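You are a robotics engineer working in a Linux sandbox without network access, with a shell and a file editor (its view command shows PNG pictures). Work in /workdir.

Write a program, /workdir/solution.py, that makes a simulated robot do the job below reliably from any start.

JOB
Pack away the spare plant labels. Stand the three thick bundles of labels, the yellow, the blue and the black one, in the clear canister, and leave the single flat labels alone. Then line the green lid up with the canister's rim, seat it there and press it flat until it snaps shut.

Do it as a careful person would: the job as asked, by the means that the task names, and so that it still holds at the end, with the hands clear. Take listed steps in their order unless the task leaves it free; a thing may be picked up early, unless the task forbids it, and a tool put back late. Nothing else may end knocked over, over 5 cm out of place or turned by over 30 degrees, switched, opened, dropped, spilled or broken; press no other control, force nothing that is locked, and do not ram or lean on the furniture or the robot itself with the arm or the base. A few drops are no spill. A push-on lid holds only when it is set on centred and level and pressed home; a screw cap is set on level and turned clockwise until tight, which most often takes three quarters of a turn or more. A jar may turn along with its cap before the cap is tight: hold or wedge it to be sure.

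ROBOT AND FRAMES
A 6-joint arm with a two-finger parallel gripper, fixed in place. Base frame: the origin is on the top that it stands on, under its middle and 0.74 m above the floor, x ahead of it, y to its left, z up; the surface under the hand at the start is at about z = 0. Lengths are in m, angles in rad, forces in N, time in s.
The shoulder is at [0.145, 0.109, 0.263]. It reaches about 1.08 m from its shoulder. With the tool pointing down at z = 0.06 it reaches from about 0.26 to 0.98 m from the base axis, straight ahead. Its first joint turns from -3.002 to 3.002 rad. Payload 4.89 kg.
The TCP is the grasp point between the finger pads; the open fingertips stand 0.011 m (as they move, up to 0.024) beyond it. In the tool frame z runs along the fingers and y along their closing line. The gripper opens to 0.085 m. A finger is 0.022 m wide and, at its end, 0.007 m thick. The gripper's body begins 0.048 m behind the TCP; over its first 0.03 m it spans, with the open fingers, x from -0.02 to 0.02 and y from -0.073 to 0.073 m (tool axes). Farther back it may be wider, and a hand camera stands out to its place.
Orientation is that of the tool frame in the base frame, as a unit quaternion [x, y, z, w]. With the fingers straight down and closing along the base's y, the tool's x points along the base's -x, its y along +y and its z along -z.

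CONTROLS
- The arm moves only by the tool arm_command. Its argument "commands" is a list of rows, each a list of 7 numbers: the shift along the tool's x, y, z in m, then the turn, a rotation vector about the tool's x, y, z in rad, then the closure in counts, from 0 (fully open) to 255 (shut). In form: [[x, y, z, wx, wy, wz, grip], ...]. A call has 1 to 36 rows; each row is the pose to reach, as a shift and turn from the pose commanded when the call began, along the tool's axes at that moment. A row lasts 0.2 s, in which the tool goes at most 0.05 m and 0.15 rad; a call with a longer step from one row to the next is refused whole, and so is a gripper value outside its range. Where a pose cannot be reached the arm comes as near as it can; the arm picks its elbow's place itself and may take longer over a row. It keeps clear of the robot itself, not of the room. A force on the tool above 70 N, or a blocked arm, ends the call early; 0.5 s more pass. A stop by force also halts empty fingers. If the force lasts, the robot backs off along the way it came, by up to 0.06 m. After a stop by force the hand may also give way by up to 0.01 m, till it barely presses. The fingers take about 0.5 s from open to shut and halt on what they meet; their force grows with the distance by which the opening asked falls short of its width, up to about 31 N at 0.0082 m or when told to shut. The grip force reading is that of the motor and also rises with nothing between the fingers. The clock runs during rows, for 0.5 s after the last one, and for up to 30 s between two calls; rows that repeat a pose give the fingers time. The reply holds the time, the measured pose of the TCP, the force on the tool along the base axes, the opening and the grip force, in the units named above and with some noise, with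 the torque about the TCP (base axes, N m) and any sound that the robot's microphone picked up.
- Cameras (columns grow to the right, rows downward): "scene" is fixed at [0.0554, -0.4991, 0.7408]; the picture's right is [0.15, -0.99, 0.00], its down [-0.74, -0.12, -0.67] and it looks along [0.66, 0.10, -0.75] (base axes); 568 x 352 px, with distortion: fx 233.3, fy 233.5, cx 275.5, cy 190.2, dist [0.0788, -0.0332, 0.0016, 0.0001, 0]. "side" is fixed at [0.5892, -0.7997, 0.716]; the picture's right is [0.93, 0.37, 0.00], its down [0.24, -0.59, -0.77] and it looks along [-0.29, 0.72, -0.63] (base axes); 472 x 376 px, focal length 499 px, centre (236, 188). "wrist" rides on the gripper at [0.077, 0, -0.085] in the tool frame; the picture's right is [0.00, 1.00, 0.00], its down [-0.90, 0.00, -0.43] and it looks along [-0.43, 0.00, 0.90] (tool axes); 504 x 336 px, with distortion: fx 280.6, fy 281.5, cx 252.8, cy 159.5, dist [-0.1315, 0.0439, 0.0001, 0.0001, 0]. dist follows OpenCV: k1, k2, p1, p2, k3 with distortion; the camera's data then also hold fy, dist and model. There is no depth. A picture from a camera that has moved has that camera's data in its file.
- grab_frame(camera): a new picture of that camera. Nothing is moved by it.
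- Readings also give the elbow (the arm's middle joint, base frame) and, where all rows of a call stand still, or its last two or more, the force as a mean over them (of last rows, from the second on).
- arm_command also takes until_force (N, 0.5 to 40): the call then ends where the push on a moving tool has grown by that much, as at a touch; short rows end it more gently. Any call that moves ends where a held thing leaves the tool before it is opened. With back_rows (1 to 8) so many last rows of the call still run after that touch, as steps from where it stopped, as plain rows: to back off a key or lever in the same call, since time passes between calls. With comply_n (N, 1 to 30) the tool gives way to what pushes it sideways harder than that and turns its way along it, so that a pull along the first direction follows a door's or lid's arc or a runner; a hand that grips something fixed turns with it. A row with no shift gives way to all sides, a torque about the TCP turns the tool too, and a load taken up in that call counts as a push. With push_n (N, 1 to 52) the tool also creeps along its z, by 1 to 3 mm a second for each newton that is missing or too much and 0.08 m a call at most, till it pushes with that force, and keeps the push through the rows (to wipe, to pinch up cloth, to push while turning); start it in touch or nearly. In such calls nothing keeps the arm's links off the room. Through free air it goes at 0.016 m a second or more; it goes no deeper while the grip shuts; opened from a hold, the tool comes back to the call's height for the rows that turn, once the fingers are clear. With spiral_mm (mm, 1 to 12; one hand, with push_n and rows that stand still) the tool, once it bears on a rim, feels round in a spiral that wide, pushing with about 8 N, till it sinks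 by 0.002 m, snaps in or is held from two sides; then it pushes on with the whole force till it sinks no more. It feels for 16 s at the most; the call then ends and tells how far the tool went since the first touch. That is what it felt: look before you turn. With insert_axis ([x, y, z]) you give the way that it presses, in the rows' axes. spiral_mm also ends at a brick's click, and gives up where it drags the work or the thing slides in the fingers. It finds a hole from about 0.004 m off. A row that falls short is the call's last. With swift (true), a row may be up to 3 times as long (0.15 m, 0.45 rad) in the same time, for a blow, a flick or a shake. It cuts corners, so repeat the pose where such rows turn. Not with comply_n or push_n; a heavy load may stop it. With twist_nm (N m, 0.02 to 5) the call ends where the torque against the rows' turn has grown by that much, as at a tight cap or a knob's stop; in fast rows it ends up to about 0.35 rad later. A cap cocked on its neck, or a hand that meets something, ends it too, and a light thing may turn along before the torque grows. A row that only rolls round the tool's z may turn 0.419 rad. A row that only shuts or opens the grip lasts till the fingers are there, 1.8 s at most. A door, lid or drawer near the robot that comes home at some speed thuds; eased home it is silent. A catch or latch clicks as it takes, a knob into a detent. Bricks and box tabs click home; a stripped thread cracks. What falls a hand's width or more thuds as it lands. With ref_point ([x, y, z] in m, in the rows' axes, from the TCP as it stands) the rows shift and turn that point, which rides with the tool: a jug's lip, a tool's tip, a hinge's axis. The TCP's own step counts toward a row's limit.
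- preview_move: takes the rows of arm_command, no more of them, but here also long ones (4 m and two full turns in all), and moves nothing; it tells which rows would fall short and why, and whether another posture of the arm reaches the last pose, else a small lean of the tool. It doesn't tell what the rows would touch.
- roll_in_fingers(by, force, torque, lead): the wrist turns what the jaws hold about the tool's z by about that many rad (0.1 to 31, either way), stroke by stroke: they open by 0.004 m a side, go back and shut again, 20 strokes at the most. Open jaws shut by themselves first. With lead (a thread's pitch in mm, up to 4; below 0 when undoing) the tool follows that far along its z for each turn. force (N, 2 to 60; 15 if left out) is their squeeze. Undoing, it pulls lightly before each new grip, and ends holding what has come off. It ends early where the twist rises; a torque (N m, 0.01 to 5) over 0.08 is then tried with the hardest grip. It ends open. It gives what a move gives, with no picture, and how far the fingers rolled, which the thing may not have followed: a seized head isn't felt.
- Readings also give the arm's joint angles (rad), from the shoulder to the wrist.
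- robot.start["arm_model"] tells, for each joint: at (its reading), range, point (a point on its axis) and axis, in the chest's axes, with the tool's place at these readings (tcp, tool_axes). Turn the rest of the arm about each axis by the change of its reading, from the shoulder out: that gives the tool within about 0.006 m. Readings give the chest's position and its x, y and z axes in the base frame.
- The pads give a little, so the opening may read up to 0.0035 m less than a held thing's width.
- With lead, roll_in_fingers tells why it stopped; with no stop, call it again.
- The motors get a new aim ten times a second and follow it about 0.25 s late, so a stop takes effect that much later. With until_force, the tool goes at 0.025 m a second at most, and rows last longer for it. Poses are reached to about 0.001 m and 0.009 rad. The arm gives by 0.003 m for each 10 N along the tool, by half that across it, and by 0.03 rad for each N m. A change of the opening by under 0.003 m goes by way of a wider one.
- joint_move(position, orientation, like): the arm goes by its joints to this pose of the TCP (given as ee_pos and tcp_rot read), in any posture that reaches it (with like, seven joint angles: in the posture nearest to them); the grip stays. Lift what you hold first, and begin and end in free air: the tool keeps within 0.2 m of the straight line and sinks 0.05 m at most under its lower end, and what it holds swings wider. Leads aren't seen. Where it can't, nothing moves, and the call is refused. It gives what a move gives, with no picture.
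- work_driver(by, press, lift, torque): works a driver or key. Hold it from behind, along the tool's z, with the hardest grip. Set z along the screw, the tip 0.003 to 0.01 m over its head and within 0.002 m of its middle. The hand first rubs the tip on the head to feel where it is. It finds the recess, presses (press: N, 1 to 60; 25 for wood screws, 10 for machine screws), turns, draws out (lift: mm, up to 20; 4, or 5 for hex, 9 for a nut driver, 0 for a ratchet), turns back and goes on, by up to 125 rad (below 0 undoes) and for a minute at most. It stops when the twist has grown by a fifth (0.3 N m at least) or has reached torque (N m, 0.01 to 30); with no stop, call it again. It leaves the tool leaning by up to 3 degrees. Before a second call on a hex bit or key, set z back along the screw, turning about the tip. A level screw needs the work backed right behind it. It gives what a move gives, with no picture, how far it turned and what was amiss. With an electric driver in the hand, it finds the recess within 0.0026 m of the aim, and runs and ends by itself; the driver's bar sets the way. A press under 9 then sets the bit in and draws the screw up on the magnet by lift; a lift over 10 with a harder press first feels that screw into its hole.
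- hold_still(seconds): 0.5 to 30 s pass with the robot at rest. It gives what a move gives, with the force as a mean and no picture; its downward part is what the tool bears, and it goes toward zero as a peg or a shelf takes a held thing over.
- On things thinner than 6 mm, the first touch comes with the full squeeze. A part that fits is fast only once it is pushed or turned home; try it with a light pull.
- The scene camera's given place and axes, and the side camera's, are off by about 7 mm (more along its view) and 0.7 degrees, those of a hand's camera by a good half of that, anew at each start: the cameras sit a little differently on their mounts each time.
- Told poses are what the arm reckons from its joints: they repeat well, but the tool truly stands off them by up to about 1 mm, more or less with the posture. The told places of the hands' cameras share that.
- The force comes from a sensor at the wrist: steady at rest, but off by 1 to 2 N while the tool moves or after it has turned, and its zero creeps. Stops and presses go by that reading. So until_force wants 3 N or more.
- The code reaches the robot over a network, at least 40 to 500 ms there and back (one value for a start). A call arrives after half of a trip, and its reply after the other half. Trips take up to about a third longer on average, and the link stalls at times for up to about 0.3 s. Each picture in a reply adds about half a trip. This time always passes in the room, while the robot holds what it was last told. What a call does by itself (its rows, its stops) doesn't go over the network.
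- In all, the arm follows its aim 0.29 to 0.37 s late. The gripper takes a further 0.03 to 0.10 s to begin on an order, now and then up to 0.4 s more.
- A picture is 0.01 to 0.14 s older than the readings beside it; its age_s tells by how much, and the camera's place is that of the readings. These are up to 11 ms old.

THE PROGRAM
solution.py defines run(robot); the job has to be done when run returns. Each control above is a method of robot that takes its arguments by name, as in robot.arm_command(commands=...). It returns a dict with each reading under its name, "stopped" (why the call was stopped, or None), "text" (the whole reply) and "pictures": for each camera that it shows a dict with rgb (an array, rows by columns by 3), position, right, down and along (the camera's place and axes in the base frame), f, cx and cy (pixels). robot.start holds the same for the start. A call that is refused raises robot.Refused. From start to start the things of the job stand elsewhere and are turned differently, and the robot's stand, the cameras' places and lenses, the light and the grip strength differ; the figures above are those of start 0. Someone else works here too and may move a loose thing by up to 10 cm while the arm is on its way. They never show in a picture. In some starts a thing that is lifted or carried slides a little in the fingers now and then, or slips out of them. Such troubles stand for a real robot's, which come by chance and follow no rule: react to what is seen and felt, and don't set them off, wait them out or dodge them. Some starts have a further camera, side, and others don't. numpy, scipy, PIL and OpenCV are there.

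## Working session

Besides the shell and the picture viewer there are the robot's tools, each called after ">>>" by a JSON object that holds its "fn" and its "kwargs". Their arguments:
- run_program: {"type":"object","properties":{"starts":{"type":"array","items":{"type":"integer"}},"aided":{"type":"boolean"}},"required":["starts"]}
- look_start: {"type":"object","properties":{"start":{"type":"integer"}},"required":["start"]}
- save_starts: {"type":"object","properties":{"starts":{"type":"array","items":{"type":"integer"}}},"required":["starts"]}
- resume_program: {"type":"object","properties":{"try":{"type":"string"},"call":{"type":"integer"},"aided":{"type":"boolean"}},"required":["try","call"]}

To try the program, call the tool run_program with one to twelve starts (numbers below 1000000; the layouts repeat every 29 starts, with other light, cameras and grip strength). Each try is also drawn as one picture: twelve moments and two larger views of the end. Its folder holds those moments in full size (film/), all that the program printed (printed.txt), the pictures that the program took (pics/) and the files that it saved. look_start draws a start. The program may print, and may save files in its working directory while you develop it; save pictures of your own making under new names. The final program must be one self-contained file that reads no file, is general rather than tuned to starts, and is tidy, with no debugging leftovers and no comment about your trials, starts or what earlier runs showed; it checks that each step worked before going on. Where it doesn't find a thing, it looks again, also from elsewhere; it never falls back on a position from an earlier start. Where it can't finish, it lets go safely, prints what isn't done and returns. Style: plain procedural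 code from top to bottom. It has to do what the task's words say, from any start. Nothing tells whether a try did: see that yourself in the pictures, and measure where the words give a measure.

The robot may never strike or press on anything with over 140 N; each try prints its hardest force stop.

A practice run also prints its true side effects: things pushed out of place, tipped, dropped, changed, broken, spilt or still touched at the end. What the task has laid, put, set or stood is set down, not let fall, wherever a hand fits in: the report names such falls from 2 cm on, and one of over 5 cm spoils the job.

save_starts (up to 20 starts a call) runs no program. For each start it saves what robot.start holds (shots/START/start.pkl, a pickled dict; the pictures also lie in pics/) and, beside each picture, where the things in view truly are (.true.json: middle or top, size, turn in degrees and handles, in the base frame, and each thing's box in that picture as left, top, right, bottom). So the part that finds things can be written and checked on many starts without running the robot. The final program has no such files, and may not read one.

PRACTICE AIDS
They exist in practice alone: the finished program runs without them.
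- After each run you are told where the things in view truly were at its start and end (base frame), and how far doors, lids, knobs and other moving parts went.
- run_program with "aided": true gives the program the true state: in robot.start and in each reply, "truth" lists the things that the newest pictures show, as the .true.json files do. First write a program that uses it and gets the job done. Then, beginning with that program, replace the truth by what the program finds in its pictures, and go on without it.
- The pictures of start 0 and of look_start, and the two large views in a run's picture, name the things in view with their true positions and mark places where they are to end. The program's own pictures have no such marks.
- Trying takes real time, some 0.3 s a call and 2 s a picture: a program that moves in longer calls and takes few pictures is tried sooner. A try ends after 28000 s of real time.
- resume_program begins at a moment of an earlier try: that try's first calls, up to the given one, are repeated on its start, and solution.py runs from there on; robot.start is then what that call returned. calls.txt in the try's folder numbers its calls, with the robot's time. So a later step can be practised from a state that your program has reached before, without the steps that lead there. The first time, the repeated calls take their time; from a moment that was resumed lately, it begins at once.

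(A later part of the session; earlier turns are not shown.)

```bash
    middle = (locate("canister")[0] + locate("lid")[0]) / 2
    views += look_round(middle, 0.385)
    calibrate(views)
    for name in ("canister", "lid", *BUNDLES):
        search(name, views)
    map_table(views)


def measure_hold(view, swing_axis, swings, spread):
    """Find how the held thing lies in the hand: it may have slid, or swung about one of the tool's axes."""
    pad = np.array([0.0, 0.0, TIP - 0.01])
    freedom = np.diag(spread) @ np.kron(np.eye(2), view.tool[1].T)
    guesses = [(pad + Q @ (S.hold[0] - pad), Q @ S.hold[1]) for Q in map(turn, np.outer(swings, swing_axis))]
    fits = [fit(SHAPES[S.held], out_of(view.tool, guess), [view], freedom, NEAR) for guess in guesses]
    pose, support = max(fits, key=lambda item: item[1])
    if support > 0.5:
        S.hold = within(view.tool, pose)


E
cat > src/h_bundles.py <<'E'
# ---------------------------------------------------------------- the bundles

OPENING = 0.046                   # of the jaws round a bundle
TOP_GRIP = 0.012                  # how much of a standing bundle's top they cover
FLOOR_Z = 0.004                   # the canister's floor
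HALF_ROW = 0.0465                 # the bundles stand in a row across it, this far each way


def is_standing(pose):
    return abs(pose[1][2, 2]) > 0.9


def in_canister(name):
    return name in S.things and gaps(S.things[name][0], "canister") < 0


def grasps(pose):
    """Tool poses that take a bundle, each with a price for the work that it leaves to do.

    Only a straight hold across the wide side of its top fits into the canister."""
    middle, axes = pose
    for k, sign in ((0, 1), (0, -1), (1, 1), (1, -1)):
        across = sign * axes[:, k]
        if abs(across[2]) > 0.6:
            continue
        for lean in (0.0, 0.45, -0.45) if is_standing(pose) else (0.0, 0.8):
            along = turn(-lean * across) @ unit(across * across[2] - UP)
            head = -np.sign(along @ axes[:, 2]) * axes[:, 2]
            if is_standing(pose):
                tips = middle + head * (BUNDLE[2] / 2 - TOP_GRIP - 0.012 * abs(lean))
                price = 0 if k == 1 and lean == 0 else 3 + abs(lean)
            else:
                tips = middle + head * 0.012 * lean + (0.011 * np.sin(lean) - 0.009) * UP
                price = 0 if lean else 3
            yield (tips - TIP * along, np.column_stack([np.cross(across, along), across, along])), price


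def choose_grasp(name):
    def cost(option):
        grasp, price = option
        way = [shifted(grasp, [0, 0, -back]) for back in (0.0, 0.03, 0.07, 0.13)]
        effort = strain([way[0], way[-1], over(*way[-1])])
        if effort == np.inf:
            return effort
        return price + effort + crowding(way, OPENING, [name]) + 0.1 * abs(posture(*grasp)[5])

    ranked = sorted(((cost(option), option[0]) for option in grasps(S.things[name])), key=lambda item: item[0])
    if not ranked or ranked[0][0] > 14:
        raise Trouble(f"there is no room to take the {name} bundle")
    return ranked[0][1]


def pick_bundle(name):
    """Take a bundle, checking its place twice on the way down."""
    before, grasp = S.things[name], choose_grasp(name)
    set_grip(OPENING)
    travel(*shifted(grasp, [0, 0, -0.13]))
    for back in (0.045, 0.0):
        if not confirm(name, [look()]):
            raise Trouble(f"the {name} bundle is not where it was")
        aim = out_of(S.things[name], within(before, grasp))
        move(shifted(aim, [0, 0, -back]), step=0.015)
    take(name, 0.021, 0.035)


def fits_canister():
    return abs(S.hold[1][1, 1]) > 0.95 and abs(S.hold[1][2, 2]) > 0.99


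def stand_on_table():
    """Set the held bundle down on a free spot: upright if the hold allows it, else flat."""
    move(over(*tool_pose()))
    if abs(S.hold[1][2, 2]) < 0.95:
        measure_hold(look(), [0, 1, 0], [0, 0.15, -0.15, 0.35, -0.35, 0.6, -0.6], [0.004, 0.001, 0.004, 0.02, 0.1, 0.02])
    offset, axes = S.hold
    k = 2 if abs(axes[2, 2]) > 0.5 else np.argmax(np.abs(axes[2]))
    upright = turn_onto(-np.sign(axes[2, k]) * pointing_down(0) @ axes[:, k], UP) @ pointing_down(0)
    options = []
    for spot in free_spots(tool_pose()[0]):
        for yaw in np.arange(0, 2 * np.pi, np.pi / 4):
            R = turn(UP * yaw) @ upright
            pose = at_height(spot, BUNDLE[k] / 2) - R @ offset, R
            effort = strain([pose, over(*pose)])
            if effort < np.inf:
                effort += 0.3 * np.abs(posture(*over(*pose)) - joints()).sum()
                options.append((effort + crowding([pose, shifted(pose, [0, 0, -0.06])], OPENING), pose))
    if not options:
        raise Trouble("there is no free spot on the table")
    p, R = min(options, key=lambda item: item[0])[1]
    travel(p + 0.02 * UP, R)
    move((p - 0.004 * UP, R), step=0.003, until_force=5)
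    release(OPENING)
    move(shifted(tool_pose(), [0, 0, -0.06]), step=0.015)


def row_frame():
    """The canister's foot, with x across its narrow way and the hand's yaw that goes with it."""
    p, R = S.things["canister"]
    yaw = bearing(R[:, 1] * np.sign(R[:, 1] @ S.row))
    S.row = heading(yaw)
    return at_height(p, FLOOR_Z), turn(UP * yaw)


def next_slot(row):
    """Where along the row the next bundle goes, and how much room it has to spare there."""
    taken = sorted(within(row, S.things[name])[0][0] for name in BUNDLES if in_canister(name))
    ends = np.r_[-HALF_ROW, np.add.outer(taken, [-BUNDLE[0] / 2, BUNDLE[0] / 2]).ravel(), HALF_ROW]
    low, high = max(ends.reshape(-1, 2), key=lambda pair: pair[1] - pair[0])
    spare = high - low - BUNDLE[0]
    return low + BUNDLE[0] / 2 + min(0.004, spare / 2), spare


def check_canister(views):
    """Make sure of the canister's pose; what stands in it has moved along with it."""
    row = row_frame()
    inside = {name: within(row, S.things[name]) for name in BUNDLES if in_canister(name)}
    found = confirm("canister", views)
    locate("canister")
    S.things.update({name: out_of(row_frame(), pose) for name, pose in inside.items()})
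    return found and np.linalg.norm(row_frame()[0] - row[0]) < 0.008


def put_in_canister():
    """Lower the held bundle into the next place of the row until it stands, and let go."""
    def hand(x, z):
        p, R = out_of(row, (np.array([x, 0, z]), pointing_down(0)))
        return p - R @ S.hold[0] + BUNDLE[2] / 2 * UP, R

    name, row = S.held, row_frame()
    travel(*hand(next_slot(row)[0], CANISTER[2] + 0.045))
    if not check_canister([look_past_load()]):
        raise Trouble("the canister is not where it was")
    row = row_frame()
    slot, spare = next_slot(row)
    entry = slot + np.clip(spare / 2 - 0.004, 0, 0.004) + 0.002
    move(hand(entry, CANISTER[2] + 0.02))
    if move(hand(entry, 0.03), hand(slot, 0.018), step=0.01, until_force=8):
        raise Trouble("the bundle met something in the canister")
    move(hand(slot, -0.004), step=0.003, until_force=5)
    release(0.038)
    S.things[name] = at_height(S.things[name][0], FLOOR_Z + BUNDLE[2] / 2), row[1]
    move((at_height(tool_pose()[0], 0.3), tool_pose()[1]), step=0.02)
    view = look()
    check_canister([view])
    for other in filter(in_canister, BUNDLES):
        confirm(other, [view])


def pack(name):
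    """One step towards standing a bundle in the canister. Returns whether it stands there."""
    if S.held and fits_canister():
        put_in_canister()
    elif S.held:
        stand_on_table()
    else:
        locate("canister")
        if is_standing(locate(name)) and in_canister(name):
            return True
        pick_bundle(name)
    return False


E
cat > src/i_lid.py <<'E'
# ---------------------------------------------------------------- the lid
#
# The lid is wider than the jaws, so it is slid out over the table's edge and pinched from the side.
# Seated, it stands out too little for such a hold. It is therefore first laid on the canister
# short of its place, lined up sideways, and then taken by its very edge and lifted home.

LEVEL = np.array([[0.0, 0.0, 1.0], [1.0, 0.0, 0.0], [0.0, 1.0, 0.0]])   # fingers along x, camera to the left
INSET = 0.024                     # how far the lid's middle stays inside the table's edge
DEEP, SHALLOW = 0.014, 0.0035     # how far the fingertips reach over the lid in the two holds
SHORT = 0.021                     # how far short of its place it is laid
SKIRT = 0.0033                    # the thickness of its skirt
SEATED = -0.004                   # its middle above the rim when it is seated


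def side_of(pose, k):
    """The pose turned by k quarter turns: its x then points in through one of the four sides."""
    return pose[0], pose[1] @ turn(UP * k * np.pi / 2)


def halves(size, k):
    return np.roll(size[:2], k) / 2


def rim_side(k):
    p, R = side_of(S.things["canister"], k)
    return at_height(p, CANISTER[2]), R


def matching_side(pose, k, direction):
    """Of side k and the one opposite, that which is entered along the direction."""
    return k if side_of(pose, k)[1][:, 0] @ direction > 0 else k + 2


def pinch(lid_side, k, depth, sideways=0.0):
    """The tool's pose for a hold on this side of the lid."""
    return out_of(lid_side, (np.array([depth - TIP - halves(LID, k)[0], sideways, 0]), LEVEL))


def side_cost(k):
    """How hard it is for the level hand to work at this side of the canister."""
    rim = rim_side(k)
    poses = [pinch(shifted(rim, [-SHORT - 0.03, 0, 0]), k, 0), pinch((rim[0], rim[1] @ turn([0, -0.11, 0])), k, 0.006)]
    return strain(poses + [over(*poses[0])]) + crowding(poses, 0.036, SIZES) + 0.2 * (k % 2 == 0)


def edge_options(k):
    """Poses of the lid out over the table's edge, with the hold on its side k, and their costs."""
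    here, (half, _) = S.things["lid"][0], halves(LID, k)
    for point, out in S.edges:
        for slant in np.radians(np.arange(-15, 61, 5)):
            clear = (half - DEEP) * np.cos(slant) - INSET - 0.009
            sideways = max(0.0, 0.011 - clear / max(np.sin(slant), 0.01))
            for shift in (0.0, -0.06, 0.06):
                middle = here + ((point - here) @ out - INSET) * out + shift * np.cross(out, UP)
                side = at_height(middle, LID[2] / 2), turn(UP * (bearing(-out) + slant))
                hold = pinch(side, k, DEEP, sideways)
                poses = [hold, shifted(hold, [0, 0, -0.04])]
                if np.linalg.norm(middle - here) < 0.6 and strain(poses) < np.inf:
                    swept = np.linspace(here, middle, 20)[:, None] + box_corners(-0.35 * LID, 0.35 * LID)
                    litter = np.mean((map_value(S.table, swept) > 0) & (map_value(S.bare, swept) == 0))
                    cost = strain(poses + [over(*poses[1])]) + crowding(poses, 0.036, ["lid"]) + 20 * litter
                    yield cost + abs(slant) + 8 * np.linalg.norm(middle - here), side, sideways, out


def slide_lid(goal, out):
    """Press two fingertips on the lid, turn it and draw it to the goal, ending with both along the edge."""
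    start = S.things["lid"]
    swing = wrap(2 * (bearing(goal[1][:, 0]) - bearing(start[1][:, 0]))) / 2
    options = []
    for yaw in bearing(out) + np.array([0, np.pi]):
        poses = [(at_height(p, 0.04), pointing_down(angle))
                 for p, angle in ((start[0], yaw - swing), (start[0], yaw), (goal[0], yaw))]
        options.append((strain(poses + [over(*poses[0])][:0] + poses[-1:]) + crowding(poses, 0.07, ["lid"]), poses))
    (first, R0), (_, R1), (last, _) = min(options, key=lambda item: item[0])[1]
    set_grip(0.07)
    travel(at_height(first, 0.2), R0)
    if not confirm("lid", [look()]) or np.linalg.norm(S.things["lid"][0] - start[0]) > 0.006:
        raise Trouble("the lid is not where it was")
    move((at_height(first, 0.06), R0))
    if not move((at_height(first, 0.03), R0), step=0.004, until_force=5):
        raise Trouble("the fingertips did not meet the lid")
    z = tool_pose()[0][2]
    move((at_height(first, z), R1), (at_height(last, z), R1), step=0.01, push_n=8)
    S.things["lid"] = at_height(last, LID[2] / 2), turn(UP * swing) @ start[1]
    move((at_height(last, 0.2) - 0.03 * R1[:, 0], R1))
    if not confirm("lid", [look()]):
        raise Trouble("the lid did not follow the fingers")


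def fetch_lid(k):
    """Bring the lid out over the table's edge and take it by its side k or the one opposite."""
    options = [option for option in edge_options(k) if option[0] < np.inf]
    if not options:
        raise Trouble("the lid cannot be brought to an edge within reach")
    _, side, sideways, out = min(options, key=lambda item: item[0])
    for _ in range(3):
        slide_lid(side_of(side, -k), out)
        k = matching_side(S.things["lid"], k % 2, side[1][:, 0])
        offset, R = within(side, side_of(S.things["lid"], k))
        if abs(side[1] @ offset @ out) < 0.005 and abs(bearing(R[:, 0])) < 0.07:
            break
    else:
        raise Trouble("the lid does not stay at the table's edge")
    p, R = S.things["lid"]
    S.things["lid"] = at_height(p, LID[2] / 2), turn(UP * bearing(R[:, 0]))
    S.perch = pinch(side_of(S.things["lid"], k), k, DEEP, sideways)
    set_grip(0.038)
    travel(*shifted(S.perch, [0, 0, -0.04]))
    if not see_lid_edge_on(look()) or np.linalg.norm(S.things["lid"][0] - p) > 0.007:
        raise Trouble("the lid is not where it was")
    move(S.perch, step=0.006)
    take("lid", 0.024, 0.031)


def see_lid_edge_on(view, pitches=(0.0,)):
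    """Measure the lid with the level hand in front of it. Returns whether it is seen."""
    p, R = S.things.pop("lid")
    freedom = np.diag([0.004, 0.004, 0.003, 0.05, 0.05, 0.03])
    fits = [fit(LID_SHAPE, (p + 0.05 * pitch * UP, turn(-pitch * view.tool[1][:, 0]) @ R), [view], freedom, NEAR)
            for pitch in pitches]
    pose, support = max(fits, key=lambda item: item[1])
    if support > 0.5:
        S.things["lid"], S.places["lid"] = pose, pose[0]
    return support > 0.5


def put_lid_back():
    """Return the held lid to the table's edge."""
    p, R = S.perch
    travel(p + 0.05 * UP, R)
    move(S.perch, step=0.005)
    release(0.04)
    move(shifted(S.perch, [0, 0, -0.04]), step=0.01)
    S.things.pop("lid")


def lay_lid(k):
    """Lay the held lid on the canister, short of its place.

    It is rolled to hook its left skirt over the wall, drawn to the right until that bears, and levelled."""
    rim, (half, wide) = rim_side(k), halves(LID, k)
    hover = pinch(shifted(rim, [-SHORT - 0.03, 0, 0.09]), k, DEEP)
    travel(*hover)
    view = look()
    measure_hold(view, [1, 0, 0], [0, 0.1, 0.2, 0.3], [0.003, 0.003, 0.003, 0.1, 0.03, 0.03])
    view = without(view, placed(1.1 * LID_SHAPE, out_of(view.tool, S.hold)))
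    pose, support = fit(CANISTER_SHAPE, S.things["canister"], [view], 0.2 * ON_TABLE)
    S.debug = support, pose
    if support < 0.3 or np.linalg.norm(pose[0] - S.things["canister"][0]) > 0.008:
        put_lid_back()
        S.things.pop("canister")
        raise Trouble("the canister is not where it was")
    held = side_of(S.hold, matching_side(S.hold, k % 2, UP))
    square = turn_onto(held[1][:, 1], np.array([1.0, 0, 0]))
    hook = shifted(held, [0.03, wide - SKIRT, -LID[2] / 2])[0]
    poses = []
    for gap, z, roll in ((0.006, 0.03, 0.12), (0.006, -0.009, 0.12), (-0.002, -0.009, 0.12),
                         (-0.002, -0.009, 0.0), (0.0012, -0.01, 0.0)):
        R = turn([-roll, 0, 0]) @ LEVEL @ square
        poses.append(out_of(rim, (np.array([0.03 - SHORT, halves(CANISTER, k)[1] + gap, z]) - R @ hook, R)))
    move(poses[0], step=0.015)
    move(*poses[1:], (at_height(poses[-1][0], CANISTER[2] - 0.0045), poses[-1][1]), step=0.003)
    release(0.037)
    S.things["lid"] = side_of(shifted(rim, [-SHORT, 0, SEATED - 0.002]), -k)
    move(shifted(tool_pose(), [0, 0, -0.035]), step=0.007)
    see_lid_edge_on(look())


def lid_on_rim(k):
    """The lid's offset from the middle of the rim, and its roll, pitch and yaw, as seen from side k."""
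    rim = rim_side(k)
    offset, R = within(rim, side_of(S.things["lid"], matching_side(S.things["lid"], k % 2, rim[1][:, 0])))
    return offset, turn_vector(R)


def seat_lid(k):
    """Take the laid lid by its edge, lift its far skirt over the wall and carry it home."""
    def hand(x, z, pitch=0.0, depth=SHALLOW):
        R = turn([0, -pitch, 0])
        return pinch(out_of(rim, (np.array([x, sideways, z]) + R @ [half, 0, LID[2] / 2], R)), k, depth)

    rim, half, (offset, _) = rim_side(k), halves(LID, k)[0], lid_on_rim(k)
    face, sideways, low = offset[0] - half + 0.003, offset[1], SEATED - 0.002 - LID[2] / 2
    home = -halves(CANISTER, k)[0] - SHALLOW
    move(hand(face, low - 0.003, depth=-0.02))
    set_grip(0)
    move(hand(face, low - 0.003, depth=TIP - SHUT_TIP), hand(face, low, depth=-0.01), step=0.004)
    set_grip(0.036)
    move(hand(face, low), step=0.004)
    S.things["lid"] = side_of(shifted(rim, [face + half, sideways, SEATED - 0.002]), -k)
    take("lid", 0.017, 0.031)
    move(hand(face, -0.0065, 0.105), hand(home + 0.002, -0.0065, 0.105), hand(home + 0.003, -0.0065),
         hand(home + 0.003, -0.012), hand(home + 0.002, -0.0175), step=0.003)
    release(0.036)
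    move(shifted(tool_pose(), [0, 0, -0.03]), step=0.007)
    see_lid_edge_on(look(), (0.0, 0.09, 0.18))


def nudge_lid(k):
    """Push the lid on by its near side until its far skirt drops over the wall."""
    rim, (offset, _) = rim_side(k), lid_on_rim(k)
    touch = out_of(rim, (np.array([-halves(CANISTER, k)[0] - SHUT_TIP, offset[1], -0.009]), LEVEL))
    move(shifted(touch, [0, 0, -0.03]))
    set_grip(0)
    move(touch, shifted(touch, [0, 0, -0.03]), step=0.003)
    set_grip(0.036)
    see_lid_edge_on(look(), (0.0, -0.09, -0.18))


def retake_lid(k):
    """Take the lid off the canister again, as deeply as it stands out on side k."""
    lid, (offset, _) = S.things["lid"], lid_on_rim(k)
    depth = np.clip(-offset[0], SHALLOW, DEEP)
    hold = pinch(side_of(lid, matching_side(lid, k % 2, rim_side(k)[1][:, 0])), k, depth)
    move(shifted(hold, [0, 0, -0.025]))
    set_grip(0.04)
    move(hold, step=0.004)
    take("lid", 0.017, 0.031)
    move((hold[0] + 0.04 * UP, hold[1]), step=0.005)


def press_lid():
    """Press the middle of the seated lid until it snaps."""
    p, R = S.things["canister"]
    R = pointing_down(bearing(p))
    set_grip(0)
    travel(at_height(p, 0.34), R)
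    if not confirm("lid", [look()]):
        raise Trouble("the lid is not where it was")
    p = S.things["lid"][0]
    move((at_height(p, 0.23), R))
    move((at_height(p, 0.21), R), step=0.003, until_force=5)
    p, heard = tool_pose()[0], ""
    for force in (20, 30, 40):
        command(S.robot.arm_command, commands=[[0.0] * 6 + [S.grip]] * 8, push_n=force)
        heard += S.reply["text"]
        if "snap" in heard:
            break
    move((at_height(p, 0.34), R))
    return "snap" in heard


def close():
    """One step towards the closed canister. Returns whether the lid has snapped shut."""
    locate("canister")
    k = min(range(4), key=side_cost)
    if S.held:
        lay_lid(k)
        return False
    if locate("lid")[0][2] < 0.1:
        fetch_lid(k)
        return False
    offset, (roll, pitch, yaw) = lid_on_rim(k)
    in_line = abs(offset[1]) < 0.005 and abs(roll) < 0.05 and abs(yaw) < 0.07
    flat = abs(pitch) < 0.05 and offset[2] < SEATED + 0.004
    if in_line and flat and abs(offset[0]) < 0.006:
        if press_lid():
            return True
        S.things.pop("lid")
        return False
    if not is_level(tool_pose()[1]):
        travel(*pinch(shifted(rim_side(k), [offset[0] - 0.03, 0, 0]), k, 0))
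    if in_line and flat and offset[0] < 0:
        seat_lid(k)
    elif in_line and pitch < -0.05 and offset[0] > -0.01:
        nudge_lid(k)
    else:
        retake_lid(k)
    return False


E
cat > src/j_run.py <<'E'
# ---------------------------------------------------------------- the job

def draw_back():
    """Rise clear of everything, an empty hand first backing off along its fingers."""
    if not S.held:
        move(shifted(tool_pose(), [0, 0, -0.03]), step=0.01)
    move(over(*tool_pose()))


def persist(step, *arguments):
    """Repeat a step until it says that its goal is reached, drawing back after each trouble."""
    for _ in range(16):
        try:
            if step(*arguments):
                return
        except Trouble as trouble:
            print(f"{trouble}; trying again")
            draw_back()
    raise Trouble("too many tries")


def run(robot):
    S.robot, S.reply, S.grip, S.held = robot, robot.start, 0, None
    S.mount, S.things, S.places = np.zeros(6), {}, {}
    load_arm_model(robot.start)
    take_stock()
    S.row = S.things["canister"][0]
    for name in BUNDLES:
        persist(pack, name)
    persist(close)
E
cat > dev/dbg.py <<'E'


# ---- practice logging
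import pickle, traceback, time
LOG=[]; TRUTH={}
_look=look
def _nm(name): return 'bundle' if name in BUNDLES else 'label can' if name=='canister' else 'canister lid'
def look():
    command(S.robot.arm_command, commands=[[0.0] * 6 + [S.grip]])
    r=S.robot.grab_frame(camera='wrist'); pic=r['pictures']['wrist']
    import sys; tag=sys._getframe(1).f_code.co_name
    if tag=='look_past_load': tag=sys._getframe(2).f_code.co_name
    LOG.append(dict(tag=tag,pic=pic,truth=r.get('truth'),ee=S.reply['ee_pos'],rot=S.reply['tcp_rot'],grip=S.reply['grip_width'],q=S.reply['joint angles'],things=dict(S.things),held=S.held,hold=getattr(S,'hold',None),mount=S.mount.copy(),time=S.reply['time']))
    return make_view(pic,tool_pose(),S.reply['grip_width'])
def _err(name,pose):
    T=[t for t in (LOG[-1]['truth'] or []) if _nm(name) in t['name']]
    if not T or pose is None: return ''
    t=min(T,key=lambda t:np.linalg.norm(t['centre']-pose[0]))
    return 'e%s y%.1f t%d/%d'%(np.round(1000*(pose[0]-t['centre'])).astype(int),(np.degrees(bearing(pose[1][:,0]))-t['yaw']+90)%180-90,np.degrees(np.arccos(min(1,abs(pose[1][2,2])))),t['tilt'])
FULL=[]
def say(*a): FULL.append('%d %.0fs '%(len(LOG)-1,S.reply['time'])+' '.join(str(x) for x in a))
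_best=best_fit
def best_fit(name,guesses,views,blurs=FAR):
    r=_best(name,guesses,views,blurs); say('  fit',name,len(views),'%.2f'%r[1],_err(name,r[0])); return r
def _trace(n):
    f=globals()[n]
    def g(*a,**k):
        say(n,*[x for x in a if isinstance(x,(str,int))])
        try: r=f(*a,**k)
        except Trouble as e: say('  TROUBLE',e); raise
        if n=='measure_hold': say('  hold',np.round(1000*S.hold[0]),_err(S.held,out_of(tool_pose(),S.hold)))
        if n=='see_lid_edge_on' and r: say('  lid',np.round(S.things['lid'][0],4),_err('lid',S.things['lid']))
        if n=='lay_lid': say('  can from the side %.2f'%S.debug[0],_err('canister',S.debug[1]))
        if n in('lay_lid','seat_lid','nudge_lid') and 'lid' in S.things:
            o,w=lid_on_rim(a[0]); say('  on rim',np.round(1000*o,1),np.round(np.degrees(w),1),[(t['centre'],t['yaw'],t['tilt']) for t in LOG[-1]['truth'] or [] if 'canister' in t['name']])
        if n in('press_lid','set_grip'): say('  ->',r)
        return r
    globals()[n]=g
for _n in 'take_stock pick_bundle stand_on_table put_in_canister fetch_lid slide_lid lay_lid seat_lid nudge_lid retake_lid press_lid put_lid_back measure_hold see_lid_edge_on'.split(): _trace(_n)
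_run=run
def run(robot):
    try: _run(robot)
    except Exception: print(traceback.format_exc()[-700:])
    finally:
        pickle.dump(LOG,open('log.pkl','wb')); open('trace.txt','w').write('\n'.join(FULL)+'\n')
E
cat > dev/mk.sh <<'E'
cd /workdir; cat src/*.py dev/dbg.py > solution.py; python3 -c "import ast;ast.parse(open('solution.py').read())"; cat src/*.py | wc -l
E
sed -i 's/strain(poses + \[over(\*poses\[0\])\]\[:0\] + poses\[-1:\])/strain(poses)/' src/i_lid.py; sh dev/mk.sh
```

```text
1231
```

>>> {"fn": "run_program", "kwargs": {"starts": [1], "aided": true}}

```text
start 1: the program ran to its end; ended at 4 s after 3 calls; force stops 0; side effects: none; picture: runs/032_start1/film.png
truly, at the start (base frame, m): bundle of plant labels middle [0.452, 0.051, 0.069], turned 21.0 degrees; label canister middle [0.529, -0.262, 0.092], turned -1.0 degrees; bundle of plant labels middle [0.301, -0.177, 0.069], turned 88.0 degrees; bundle of plant labels middle [0.385, -0.126, 0.069], turned -156.0 degrees; plant mister trigger middle [0.829, 0.235, 0.18], turned to -0.0 degrees (shut 0.0, open 20.0); plant mister middle [0.8, 0.225, 0.112], turned -160.0 degrees; canister lid middle [0.45, 0.19, 0.014], turned 180.0 degrees
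truly, at the end (base frame, m): bundle of plant labels middle [0.452, 0.051, 0.069], turned 21.0 degrees; label canister middle [0.529, -0.262, 0.092], turned -1.0 degrees; bundle of plant labels middle [0.301, -0.177, 0.069], turned 88.0 degrees; bundle of plant labels middle [0.385, -0.126, 0.069], turned -156.0 degrees
truly, parts that move: plant mister trigger turns from 0 (shut) to 20 (open) degrees: -0 at the start, -0 to -0 on the way, -0 at the end
k_down(0.55 * heading(angle) + 0.6 * UP, angle + across) for angles, across in sweeps for angle in angles]
            ~~~~~~~~~^^^^^^^^^^^^^^^^^^^^^^^^^^^^^^^^^^^^^^^^^^^^^^^^^^
  File "solution.py", line 717, in look_down
    travel(eye - R @ CAMERA_IN_TOOL, R)
    ~~~~~~^^^^^^^^^^^^^^^^^^^^^^^^^^^^^
  File "solution.py", line 232, in travel
    stopped = command(S.robot.joint_move, position=place.tolist(), like=np.insert(q, 2, 0).tolist(),
                      orientation=Rotation.from_matrix(axes).as_quat().tolist())
  File "solution.py", line 181, in command
    raise Trouble(f"a move was refused: {refusal}")
<run_path>.Trouble: a move was refused: it found no way there; nothing moved
```

```bash
cd /workdir; wc -l src/*.py; cat src/a_head.py src/b_arm.py
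```

```text
   97 src/a_head.py
  164 src/b_arm.py
  130 src/c_cam.py
  109 src/d_fit.py
  125 src/e_find.py
   82 src/f_room.py
   61 src/g_look.py
  162 src/h_bundles.py
  271 src/i_lid.py
   30 src/j_run.py
 1231 total
"""Stand three bundles of plant labels in a clear canister, then seat its lid and snap it shut.

A pose is a pair: a place and a matrix whose columns are the axes, both in the base frame.
"""
from types import SimpleNamespace

import cv2
import numpy as np
from scipy import ndimage
from scipy.optimize import least_squares
from scipy.spatial.transform import Rotation

UP = np.array([0.0, 0.0, 1.0])
BUNDLES = ("yellow", "blue", "black")
BUNDLE = np.array([0.025, 0.031, 0.138])
CANISTER = np.array([0.124, 0.112, 0.184])
LID = np.array([0.133, 0.121, 0.027])
SIZES = {"canister": CANISTER, "lid": LID, **dict.fromkeys(BUNDLES, BUNDLE)}

FULL_OPENING = 0.0851
TIP = 0.0222                      # fingertips beyond the TCP at an opening near 0.03 m
SHUT_TIP = 0.024
CAMERA_IN_TOOL = np.array([0.077, 0.0, -0.085])
TRAVEL_Z = 0.38                   # TCP heights at which the hand and its load clear everything
LEVEL_TRAVEL_Z = 0.33

CELL = 0.004                      # the maps of the table
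GRID_LOW, GRID_HIGH = (-0.3, -1.0), (1.05, 0.9)

S = SimpleNamespace()             # the robot, its last reply and what is known of the scene


class Trouble(Exception):
    """A step did not work."""


# ---------------------------------------------------------------- geometry

def wrap(angle):
    return (angle + np.pi) % (2 * np.pi) - np.pi


def heading(angle):
    return np.array([np.cos(angle), np.sin(angle), 0.0])


def bearing(vector):
    return np.arctan2(vector[1], vector[0])


def unit(vector):
    return vector / (np.linalg.norm(vector) + 1e-12)


def turn(vector):
    return cv2.Rodrigues(np.asarray(vector, float))[0]


def turn_vector(R):
    return Rotation.from_matrix(R).as_rotvec()


def turn_onto(a, b):
    """The shortest turn that brings direction a onto b."""
    return turn(unit(np.cross(a, b)) * np.arccos(np.clip(a @ b, -1, 1)))


def at_height(point, z):
    return np.array([point[0], point[1], z])


def shifted(pose, offset):
    """The pose moved along its own axes."""
    return pose[0] + pose[1] @ offset, pose[1]


def within(frame, pose):
    return frame[1].T @ (pose[0] - frame[0]), frame[1].T @ pose[1]


def out_of(frame, pose):
    return frame[0] + frame[1] @ pose[0], frame[1] @ pose[1]


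def placed(points, pose):
    return points.reshape(-1, 3) @ pose[1].T + pose[0]


def box_corners(low, high):
    return np.array([[x, y, z] for x in (low[0], high[0]) for y in (low[1], high[1]) for z in (low[2], high[2])])


def pointing_down(yaw):
    """Fingers down; the camera looks along yaw and the jaws close across it."""
    return np.column_stack([-heading(yaw), heading(yaw + np.pi / 2), -UP])


# ---------------------------------------------------------------- arm

JOINTS = [0, 1, 3, 4, 5, 6]       # the readings that belong to real joints


def load_arm_model(start):
    model, chest = start["arm_model"], np.array(start["chest position"])
    axes = np.array(model["axis"])[JOINTS]
    S.arm = SimpleNamespace(
        zero=np.array(model["at"])[JOINTS], limits=np.array(model["range"])[JOINTS],
        points=np.array(model["point"])[JOINTS] + chest,
        axes=axes / np.linalg.norm(axes, axis=1, keepdims=True),
        tcp=np.array(model["tcp"]) + chest,
        tool=Rotation.from_matrix(np.array(model["tool_axes"]).T).as_matrix())


def forward(q):
    """Tool place and axes, and each joint's point and axis, at joint angles q."""
    R, shift, points, axes = np.eye(3), np.zeros(3), [], []
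    for point, axis, angle in zip(S.arm.points, S.arm.axes, q - S.arm.zero):
        points.append(R @ point + shift)
        axes.append(R @ axis)
        Q = turn(axis * angle)
        shift, R = shift + R @ (point - Q @ point), R @ Q
    return R @ S.arm.tcp + shift, R @ S.arm.tool, np.array(points), np.array(axes)


def inverse(p, R, seed):
    """Joint angles near seed that reach the pose, or None."""
    q = np.array(seed, float)
    for _ in range(40):
        place, tool, points, axes = forward(q)
        error = np.r_[p - place, 0.3 * turn_vector(R @ tool.T)]
        if np.linalg.norm(error) < 2e-4:
            middle = S.arm.limits.mean(1)
            q = wrap(q - middle) + middle
            inside = (q > S.arm.limits[:, 0] + 0.04) & (q < S.arm.limits[:, 1] - 0.04)
            return q if inside.all() else None
        J = np.vstack([np.cross(axes, place - points).T, 0.3 * axes.T])
        step = np.linalg.solve(J.T @ J + 1e-5 * np.eye(6), J.T @ error)
        q += step / max(1.0, np.abs(step).max() / 0.5)
    return None


def is_level(R):
    return abs(R[2, 1]) > 0.7


def posture(p, R):
    """Joint angles for a pose, with the hand hanging from the wrist or held out level, or None."""
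    base = bearing(p - 0.25 * R[:, 2]) - 0.25
    if is_level(R):
        return inverse(p, R, [base, 1.0, 1.2, 0.63, wrap(bearing(R[:, 2]) - base - np.pi / 2), -R[2, 1] * np.pi / 2])
    return inverse(p, R, [base, 0.2, 1.5, 1.3, np.pi / 2, wrap(base - bearing(R[:, 1]) + np.pi / 2)])


def over(p, R):
    """The pose raised to the height for travel."""
    return at_height(p, max(p[2], LEVEL_TRAVEL_Z if is_level(R) else TRAVEL_Z)), R


def strain(poses):
    """0 if the arm runs through the poses with ease; more near its limits; infinite beyond them."""
    qs = [posture(*pose) for pose in poses]
    if any(q is None for q in qs) or np.abs(np.diff(qs, axis=0)).max() > 2.5:
        return np.inf
    elbow, wrist = np.array(qs)[:, 2], np.abs(qs)[:, 4]
    return 4 * np.maximum([elbow - 2.45, 0.8 - elbow, 0.45 - wrist, wrist - 2.75], 0).max(1).sum()


def joints():
    return np.array(S.reply["joint angles"])[JOINTS]


def tool_pose():
    return np.array(S.reply["ee_pos"], float), Rotation.from_quat(S.reply["tcp_rot"]).as_matrix()


def command(control, **arguments):
    """Call one of the robot's moves. Returns why it stopped early, or None."""
    try:
        S.reply = control(**arguments)
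    except S.robot.Refused as refusal:
        raise Trouble(f"a move was refused: {refusal}")
    if S.held and ("left the tool" in (S.reply["stopped"] or "") or S.reply["grip_width"] < 0.01):
        name, S.held = S.held, None
        S.places[name] = tool_pose()[0]
        raise Trouble(f"the {name} one slipped out" if name in BUNDLES else "the lid slipped out")
    return S.reply["stopped"]


def follow(poses, **options):
    """Run through the poses, one a row. Returns whether a touch that was asked for ended the move."""
    poses = list(poses) + [poses[-1]]
    for first in range(0, len(poses), 36):
        here, part = tool_pose(), poses[first:first + 36]
        rows = [[*map(float, p), *map(float, turn_vector(R)), S.grip] for p, R in (within(here, pose) for pose in part)]
        stopped = command(S.robot.arm_command, commands=rows, **options)
        if stopped and "until_force" in options:
            return True
        p, R = within(tool_pose(), part[-1])
        if stopped or np.linalg.norm(p) > 0.012 or np.linalg.norm(turn_vector(R)) > 0.06:
            raise Trouble(stopped or "the arm fell short of a pose")
    return False


def path(poses, step):
    """Short steps from where the tool is through the poses."""
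    steps, (p0, R0) = [], tool_pose()
    for p1, R1 in poses:
        w = turn_vector(R0.T @ R1)
        n = int(max(np.linalg.norm(p1 - p0) / step, np.linalg.norm(w) / min(0.1, 7 * step))) + 1
        steps += [(p0 + (p1 - p0) * k / n, R0 @ turn(w * k / n)) for k in range(1, n + 1)]
        p0, R0 = p1, R1
    return steps


def move(*poses, step=0.025, **options):
    return follow(path(poses, step), **options)


def travel(p, R):
    """Cross the table by the joints above everything on it, then come down on the pose."""
    high, goal = over(*tool_pose()), posture(*over(p, R))
    if goal is None:
        raise Trouble("a pose is out of reach")
    if high[0][2] > tool_pose()[0][2] + 0.01:
        move(high)
    start = joints()
    legs = int(np.abs(goal - start)[:5].max() / 0.9) + 1
    for leg in range(1, legs + 1):
        q = start + (goal - start) * leg / legs
        place, axes = over(*forward(q)[:2]) if leg < legs else over(p, R)
        if leg == legs or abs(q[4]) > 0.3:
            stopped = command(S.robot.joint_move, position=place.tolist(), like=np.insert(q, 2, 0).tolist(),
                              orientation=Rotation.from_matrix(axes).as_quat().tolist())
            if stopped:
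                raise Trouble(stopped)
    if p[2] < tool_pose()[0][2] - 0.005:
        move((p, R))


def set_grip(opening):
    """Open the jaws to this width, or shut them with 0. Returns the width reached."""
    S.grip = int(round(255 * (1 - opening / FULL_OPENING)))
    command(S.robot.arm_command, commands=[[0.0] * 6 + [S.grip]] * 4)
    return S.reply["grip_width"]


def take(name, narrowest, widest):
    """Shut the jaws on a thing, and note how it lies in the hand."""
    pose = S.things.pop(name)
    if not narrowest < set_grip(0) < widest:
        set_grip(0.045)
        raise Trouble("the jaws did not close on the right thing")
    S.held, S.hold = name, within(tool_pose(), pose)


def release(opening):
    S.things[S.held] = out_of(tool_pose(), S.hold)
    S.places[S.held], S.held = S.things[S.held][0], None
    set_grip(opening)
```

```bash
cd /workdir; cat src/c_cam.py src/d_fit.py
```

```text
# ---------------------------------------------------------------- wrist camera

def hand_parts(opening):
    """Corner sets of convex parts, in the tool frame, that cover the hand."""
    tip, half = TIP - 0.011 * (opening / FULL_OPENING) ** 4, opening / 2
    parts = [box_corners([-0.0375, -0.0375, -0.24], [0.0375, 0.0375, -0.075]),
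             box_corners([-0.02, -0.045, -0.08], [0.02, 0.045, -0.048]),
             box_corners([-0.057, -0.025, -0.115], [0.1, 0.025, -0.075])]
    for side in ([1, 1, 1], [1, -1, 1]):
        pad = box_corners([-0.011, half, tip - 0.038], [0.011, half + 0.007, tip])
        back = box_corners([-0.009, half, tip - 0.038], [0.009, half + 0.013, tip - 0.007])
        link = np.vstack([box_corners([-0.0135, half + 0.004, tip - 0.042], [0.0135, half + 0.018, tip - 0.032]),
                          box_corners([-0.0135, 0.01, tip - 0.085], [0.0135, half + 0.038, tip - 0.055])])
        parts += [pad * side, back * side, link * side]
    return parts


def make_view(picture, tool, opening):
    view = SimpleNamespace(
        rgb=cv2.GaussianBlur(picture["rgb"].astype(np.float32), (0, 0), 0.7), tool=tool,
        place=np.array(picture["position"], float), dist=np.array(picture.get("dist", np.zeros(5)), float),
        axes=np.column_stack([picture["right"], picture["down"], picture["along"]]),
        focal=np.array([picture["f"], picture.get("fy", picture["f"])]),
        centre=np.array([picture["cx"], picture["cy"]]))
    view.free = np.ones(view.rgb.shape[:2], np.uint8)
    for part in hand_parts(opening)[3:]:
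        paint(view.free, view, placed(part, tool))
    view.free = cv2.erode(view.free, np.ones((13, 13), np.uint8), borderValue=1)
    return view


def look():
    command(S.robot.arm_command, commands=[[0.0] * 6 + [S.grip]])
    picture = S.robot.grab_frame(camera="wrist")["pictures"]["wrist"]
    return make_view(picture, tool_pose(), S.reply["grip_width"])


def camera(view, mount=None):
    """Place and axes of the camera, corrected for how it sits on its mount."""
    mount = S.mount if mount is None else mount
    return view.place + view.axes @ mount[:3], view.axes @ turn(mount[3:])


def project(view, points):
    """Pixels of points; those far outside the lens's field are put off the picture."""
    place, axes = camera(view)
    local = (points - place) @ axes
    depth = np.maximum(local[..., 2], 1e-4)
    x, y = local[..., 0] / depth, local[..., 1] / depth
    k1, k2, p1, p2, k3 = view.dist
    r2 = np.minimum(x * x + y * y, 2.0)
    gain = 1 + r2 * (k1 + r2 * (k2 + r2 * k3))
    bent = np.stack([x * gain + 2 * p1 * x * y + p2 * (r2 + 2 * x * x),
                     y * gain + 2 * p2 * x * y + p1 * (r2 + 2 * y * y)], -1)
    return np.clip(bent * view.focal + view.centre, -5000, 5000)


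def sample(image, pixels, nearest=False):
    flat = pixels.reshape(-1, 2).astype(np.float32)
    padded = np.vstack([flat, np.zeros((256 - len(flat) % 256, 2), np.float32)]).reshape(-1, 256, 2)
    values = cv2.remap(image, padded, None, cv2.INTER_NEAREST if nearest else cv2.INTER_LINEAR)
    return values.reshape(-1, *image.shape[2:])[:len(flat)].reshape(pixels.shape[:-1] + image.shape[2:])


def visible(view, pixels):
    height, width = view.free.shape
    inside = (pixels > 2).all(-1) & (pixels < [width - 3, height - 3]).all(-1)
    return inside & (sample(view.free, pixels, nearest=True) > 0)


def paint(mask, view, corners):
    """Blank out the picture of a convex thing."""
    return cv2.fillConvexPoly(mask, cv2.convexHull(np.rint(project(view, corners)).astype(np.int32)), 0)


def without(view, corners):
    """The view, less what a convex thing covers."""
    return SimpleNamespace(**{**vars(view), "free": paint(view.free.copy(), view, corners)})


def plane_grid(cell, z=0.0, low=GRID_LOW, high=GRID_HIGH):
    x, y = np.meshgrid(np.arange(low[0], high[0], cell), np.arange(low[1], high[1], cell), indexing="ij")
    return np.stack([x, y, np.full_like(x, z)], -1)


def table_matches(views):
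    """Pairs of sight lines, in their cameras' axes, that meet the same spot of the table."""
    grid, maps, matches = plane_grid(0.002), [], []
    for view in views:
        pixels = project(view, grid)
        grey = np.log(sample(view.rgb, pixels).sum(-1) + 30)
        detail = cv2.GaussianBlur(grey, (0, 0), 1.0) - cv2.GaussianBlur(grey, (0, 0), 5.0)
        seen = cv2.erode(visible(view, pixels).astype(np.uint8), np.ones((25, 25), np.uint8))
        maps.append(((128 + 120 * np.tanh(detail * 8)).astype(np.uint8), seen))
    flow = dict(winSize=(19, 19), maxLevel=2)
    for i, (first, seen_first) in enumerate(maps):
        for j, (second, seen_second) in enumerate(maps[:i]):
            a = cv2.goodFeaturesToTrack(first, 150, 0.03, 8, mask=seen_first & seen_second, blockSize=9)
            if a is None:
                continue
            b, found, _ = cv2.calcOpticalFlowPyrLK(first, second, a, None, **flow)
            again = cv2.calcOpticalFlowPyrLK(second, first, b, None, **flow)[0]
            good = (found[:, 0] > 0) & (np.linalg.norm(again - a, axis=-1)[:, 0] < 0.3)
            good &= np.linalg.norm(b - a, axis=-1)[:, 0] < 14
            pair = []
            for view, cells in ((views[i], a), (views[j], b)):
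                place, axes = camera(view)
                spots = grid[0, 0] + 0.002 * np.c_[cells[good, 0, ::-1], np.zeros(good.sum())]
                pair.append((view, (spots - place) @ axes))
            matches.append(pair)
    return matches


def calibrate(views):
    """Find how the camera sits on its mount: all views must agree on the table's pattern."""
    def spots(view, rays, mount):
        place, axes = camera(view, mount)
        rays = rays @ axes.T
        return place[:2] - rays[:, :2] * place[2] / rays[:, 2:]

    def misfit(mount):
        gaps = [(spots(*a, mount) - spots(*b, mount)).ravel() for a, b in matches]
        return np.concatenate(gaps + [mount * np.repeat([0.15, 0.1], 3)]) * 1000

    for scales in ((4.0, 1.5), (0.7,)):
        matches = table_matches(views)
        for scale in scales:
            S.mount = least_squares(misfit, S.mount, loss="cauchy", f_scale=scale, x_scale=0.003).x


# ---------------------------------------------------------------- fitting shapes to edges

def ring(length, width, corner, z):
    """A rectangle with round corners."""
    points = []
    for k, signs in enumerate(([1, 1, 0], [-1, 1, 0], [-1, -1, 0], [1, -1, 0])):
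        middle = (np.array([length, width, 0]) / 2 - corner) * signs + z * UP
        angles = (k + np.linspace(0, 1, 6 if corner else 1)) * np.pi / 2
        points += [middle + corner * heading(angle) for angle in angles]
    return points


BUNDLE_SHAPE = np.array([ring(0.023, 0.0285, 0, -0.069), ring(0.023, 0.0285, 0, 0.0675)])
CANISTER_SHAPE = np.array([ring(0.107, 0.0968, 0.023, -0.092), ring(0.1225, 0.11, 0.023, 0.09)])
LID_SHAPE = np.array([ring(0.1328, 0.1208, 0.0285, -0.0135), ring(0.129, 0.1165, 0.0265, 0.0125)])
SHAPES = {"canister": CANISTER_SHAPE, "lid": LID_SHAPE, **dict.fromkeys(BUNDLES, BUNDLE_SHAPE)}

# How far a thing is likely to be off: one row for each way in which it may shift or turn.
ON_TABLE = np.diag([0.02, 0.02, 0, 0, 0, 0.5])[[0, 1, 5]]
RESTING = np.diag([0.02, 0.02, 0.002, 0.04, 0.04, 0.5])
NEAR = (8.0, 4.0, 2.0, 1.0)       # blurs, in pixels, for things close to the camera and for others
FAR = (3.0, 1.5, 0.8)


def edge_points(view, shape, pose, spacing=4.0):
    """Points on the outline of a shape and round the end that faces the camera, with their tangents."""
    corners, n = placed(shape, pose), shape.shape[1]
    place, axes = camera(view)
    local = (corners - place) @ axes
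    if local[:, 2].min() < 0.02:
        return np.zeros((0, 3)), np.zeros((0, 3))
    flat = (local[:, :2] / local[:, 2:] * view.focal).astype(np.float32)
    loops = [cv2.convexHull(flat, returnPoints=False).ravel()]
    height = (place - pose[0]) @ pose[1][:, 2]
    if abs(height) > 1.5 * shape[-1, 0, 2]:
        loops.append(np.arange(n) + (len(corners) - n) * (height > 0))
    pairs = {tuple(sorted(pair)) for loop in loops for pair in zip(loop, np.roll(loop, 1))}
    points, tangents = [], []
    for i, j in pairs:
        count = int(min(np.linalg.norm(flat[j] - flat[i]) / spacing + 0.7, 150))
        points.append(corners[i] + np.outer((np.arange(count) + 0.5) / max(count, 1), corners[j] - corners[i]))
        tangents.append(np.tile(corners[j] - corners[i], (count, 1)))
    return np.vstack(points), np.vstack(tangents)


def edge_profiles(view, shape, pose, offsets):
    """Edge strength across the expected edges, and how far each moves (px) as the thing shifts and turns."""
    points, tangents = edge_points(view, shape, pose)
    pixels = project(view, points)
    keep = visible(view, pixels)
    points, tangents, pixels = points[keep], tangents[keep], pixels[keep]
    slopes = np.stack([project(view, points + 1e-4 * axis) - pixels for axis in np.eye(3)], -1) / 1e-4
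    along = np.einsum("kij,kj->ki", slopes, tangents)
    along /= np.linalg.norm(along, axis=1, keepdims=True) + 1e-9
    normals = along[:, ::-1] * [1, -1]
    shift = np.einsum("ki,kij->kj", normals, slopes)
    across = pixels[:, None] + offsets[:, None] * normals[:, None]
    colours = np.log(sum(sample(view.rgb, across + k * along[:, None]) for k in (-1.2, 0, 1.2)) / 3 + 25)
    change = np.linalg.norm(np.gradient(colours, offsets, axis=1), axis=-1)
    crest = ndimage.maximum_filter1d(change, 7, axis=1)
    strength = (change / (crest + 1e-6)) ** 8 * crest ** 2 / (crest ** 2 + 0.04 ** 2) * visible(view, across)
    return strength, np.hstack([shift, np.cross(points - pose[0], shift)])


def fit(shape, pose, views, freedom, blurs=FAR):
    """Move a shape onto the edges in the views. Returns the pose and the share of its edges that they bear out."""
    total = np.zeros(len(freedom))
    for blur in blurs:
        offsets = np.arange(-3 * blur - 2, 3 * blur + 2.01, 0.5)
        found = [edge_profiles(view, shape, pose, offsets) for view in views]
        strength, J = np.vstack([f[0] for f in found]), np.vstack([f[1] for f in found]) @ freedom.T
        if len(J) < 12:
            return pose, 0.0
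        step = np.zeros(len(freedom))
        for _ in range(12):
            votes = strength * np.exp(-0.5 * ((offsets - (J @ step)[:, None]) / blur) ** 2)
            weight = 0.3 / (votes.sum(1) + 0.5) / blur ** 2
            step = np.linalg.solve(J.T @ (J * (weight * votes.sum(1))[:, None]) + np.eye(len(step)),
                                   J.T @ (weight * (votes @ offsets)) - total)
        total += step
        change = step @ freedom
        pose = pose[0] + change[:3], turn(change[3:]) @ pose[1]
    return pose, votes.max(1).mean()


def edge_directions(view):
    """A picture of the edges, each as a unit vector at twice its angle, so that its sign drops out."""
    down, right = np.gradient(np.log(view.rgb + 25), axis=(0, 1))
    doubled = ((right + 1j * down) ** 2).sum(-1)
    doubled *= view.free / (np.abs(doubled) + 0.03 ** 2)
    return cv2.GaussianBlur(np.dstack([doubled.real, doubled.imag]).astype(np.float32), (0, 0), 1.0)


def scan(shape, middle, views, reach=0.06):
    """The few upright poses near middle whose outlines lie best along edges."""
    views = [view for view in views if visible(view, project(view, placed(shape, (middle, np.eye(3))))).mean() > 0.3]
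    edges = [edge_directions(view) for view in views]
    shifts, found = plane_grid(0.005, 0, (-reach, -reach), (reach, reach)).reshape(-1, 1, 3), []
    for yaw in np.arange(0, np.pi, np.pi / 16):
        score = np.zeros(len(shifts))
        for view, image in zip(views, edges):
            points, tangents = edge_points(view, shape, (middle, turn(UP * yaw)), 10.0)
            along = (project(view, points + 0.01 * tangents) - project(view, points)) @ [1, 1j]
            normal = -np.exp(2j * np.angle(along))
            score += (sample(image, project(view, points + shifts)) @ [1, -1j] @ normal).real
        found.append((score.max(), (middle + shifts[score.argmax(), 0], turn(UP * yaw))))
    return [pose for _, pose in sorted(found, key=lambda item: -item[0])[:4]]
```

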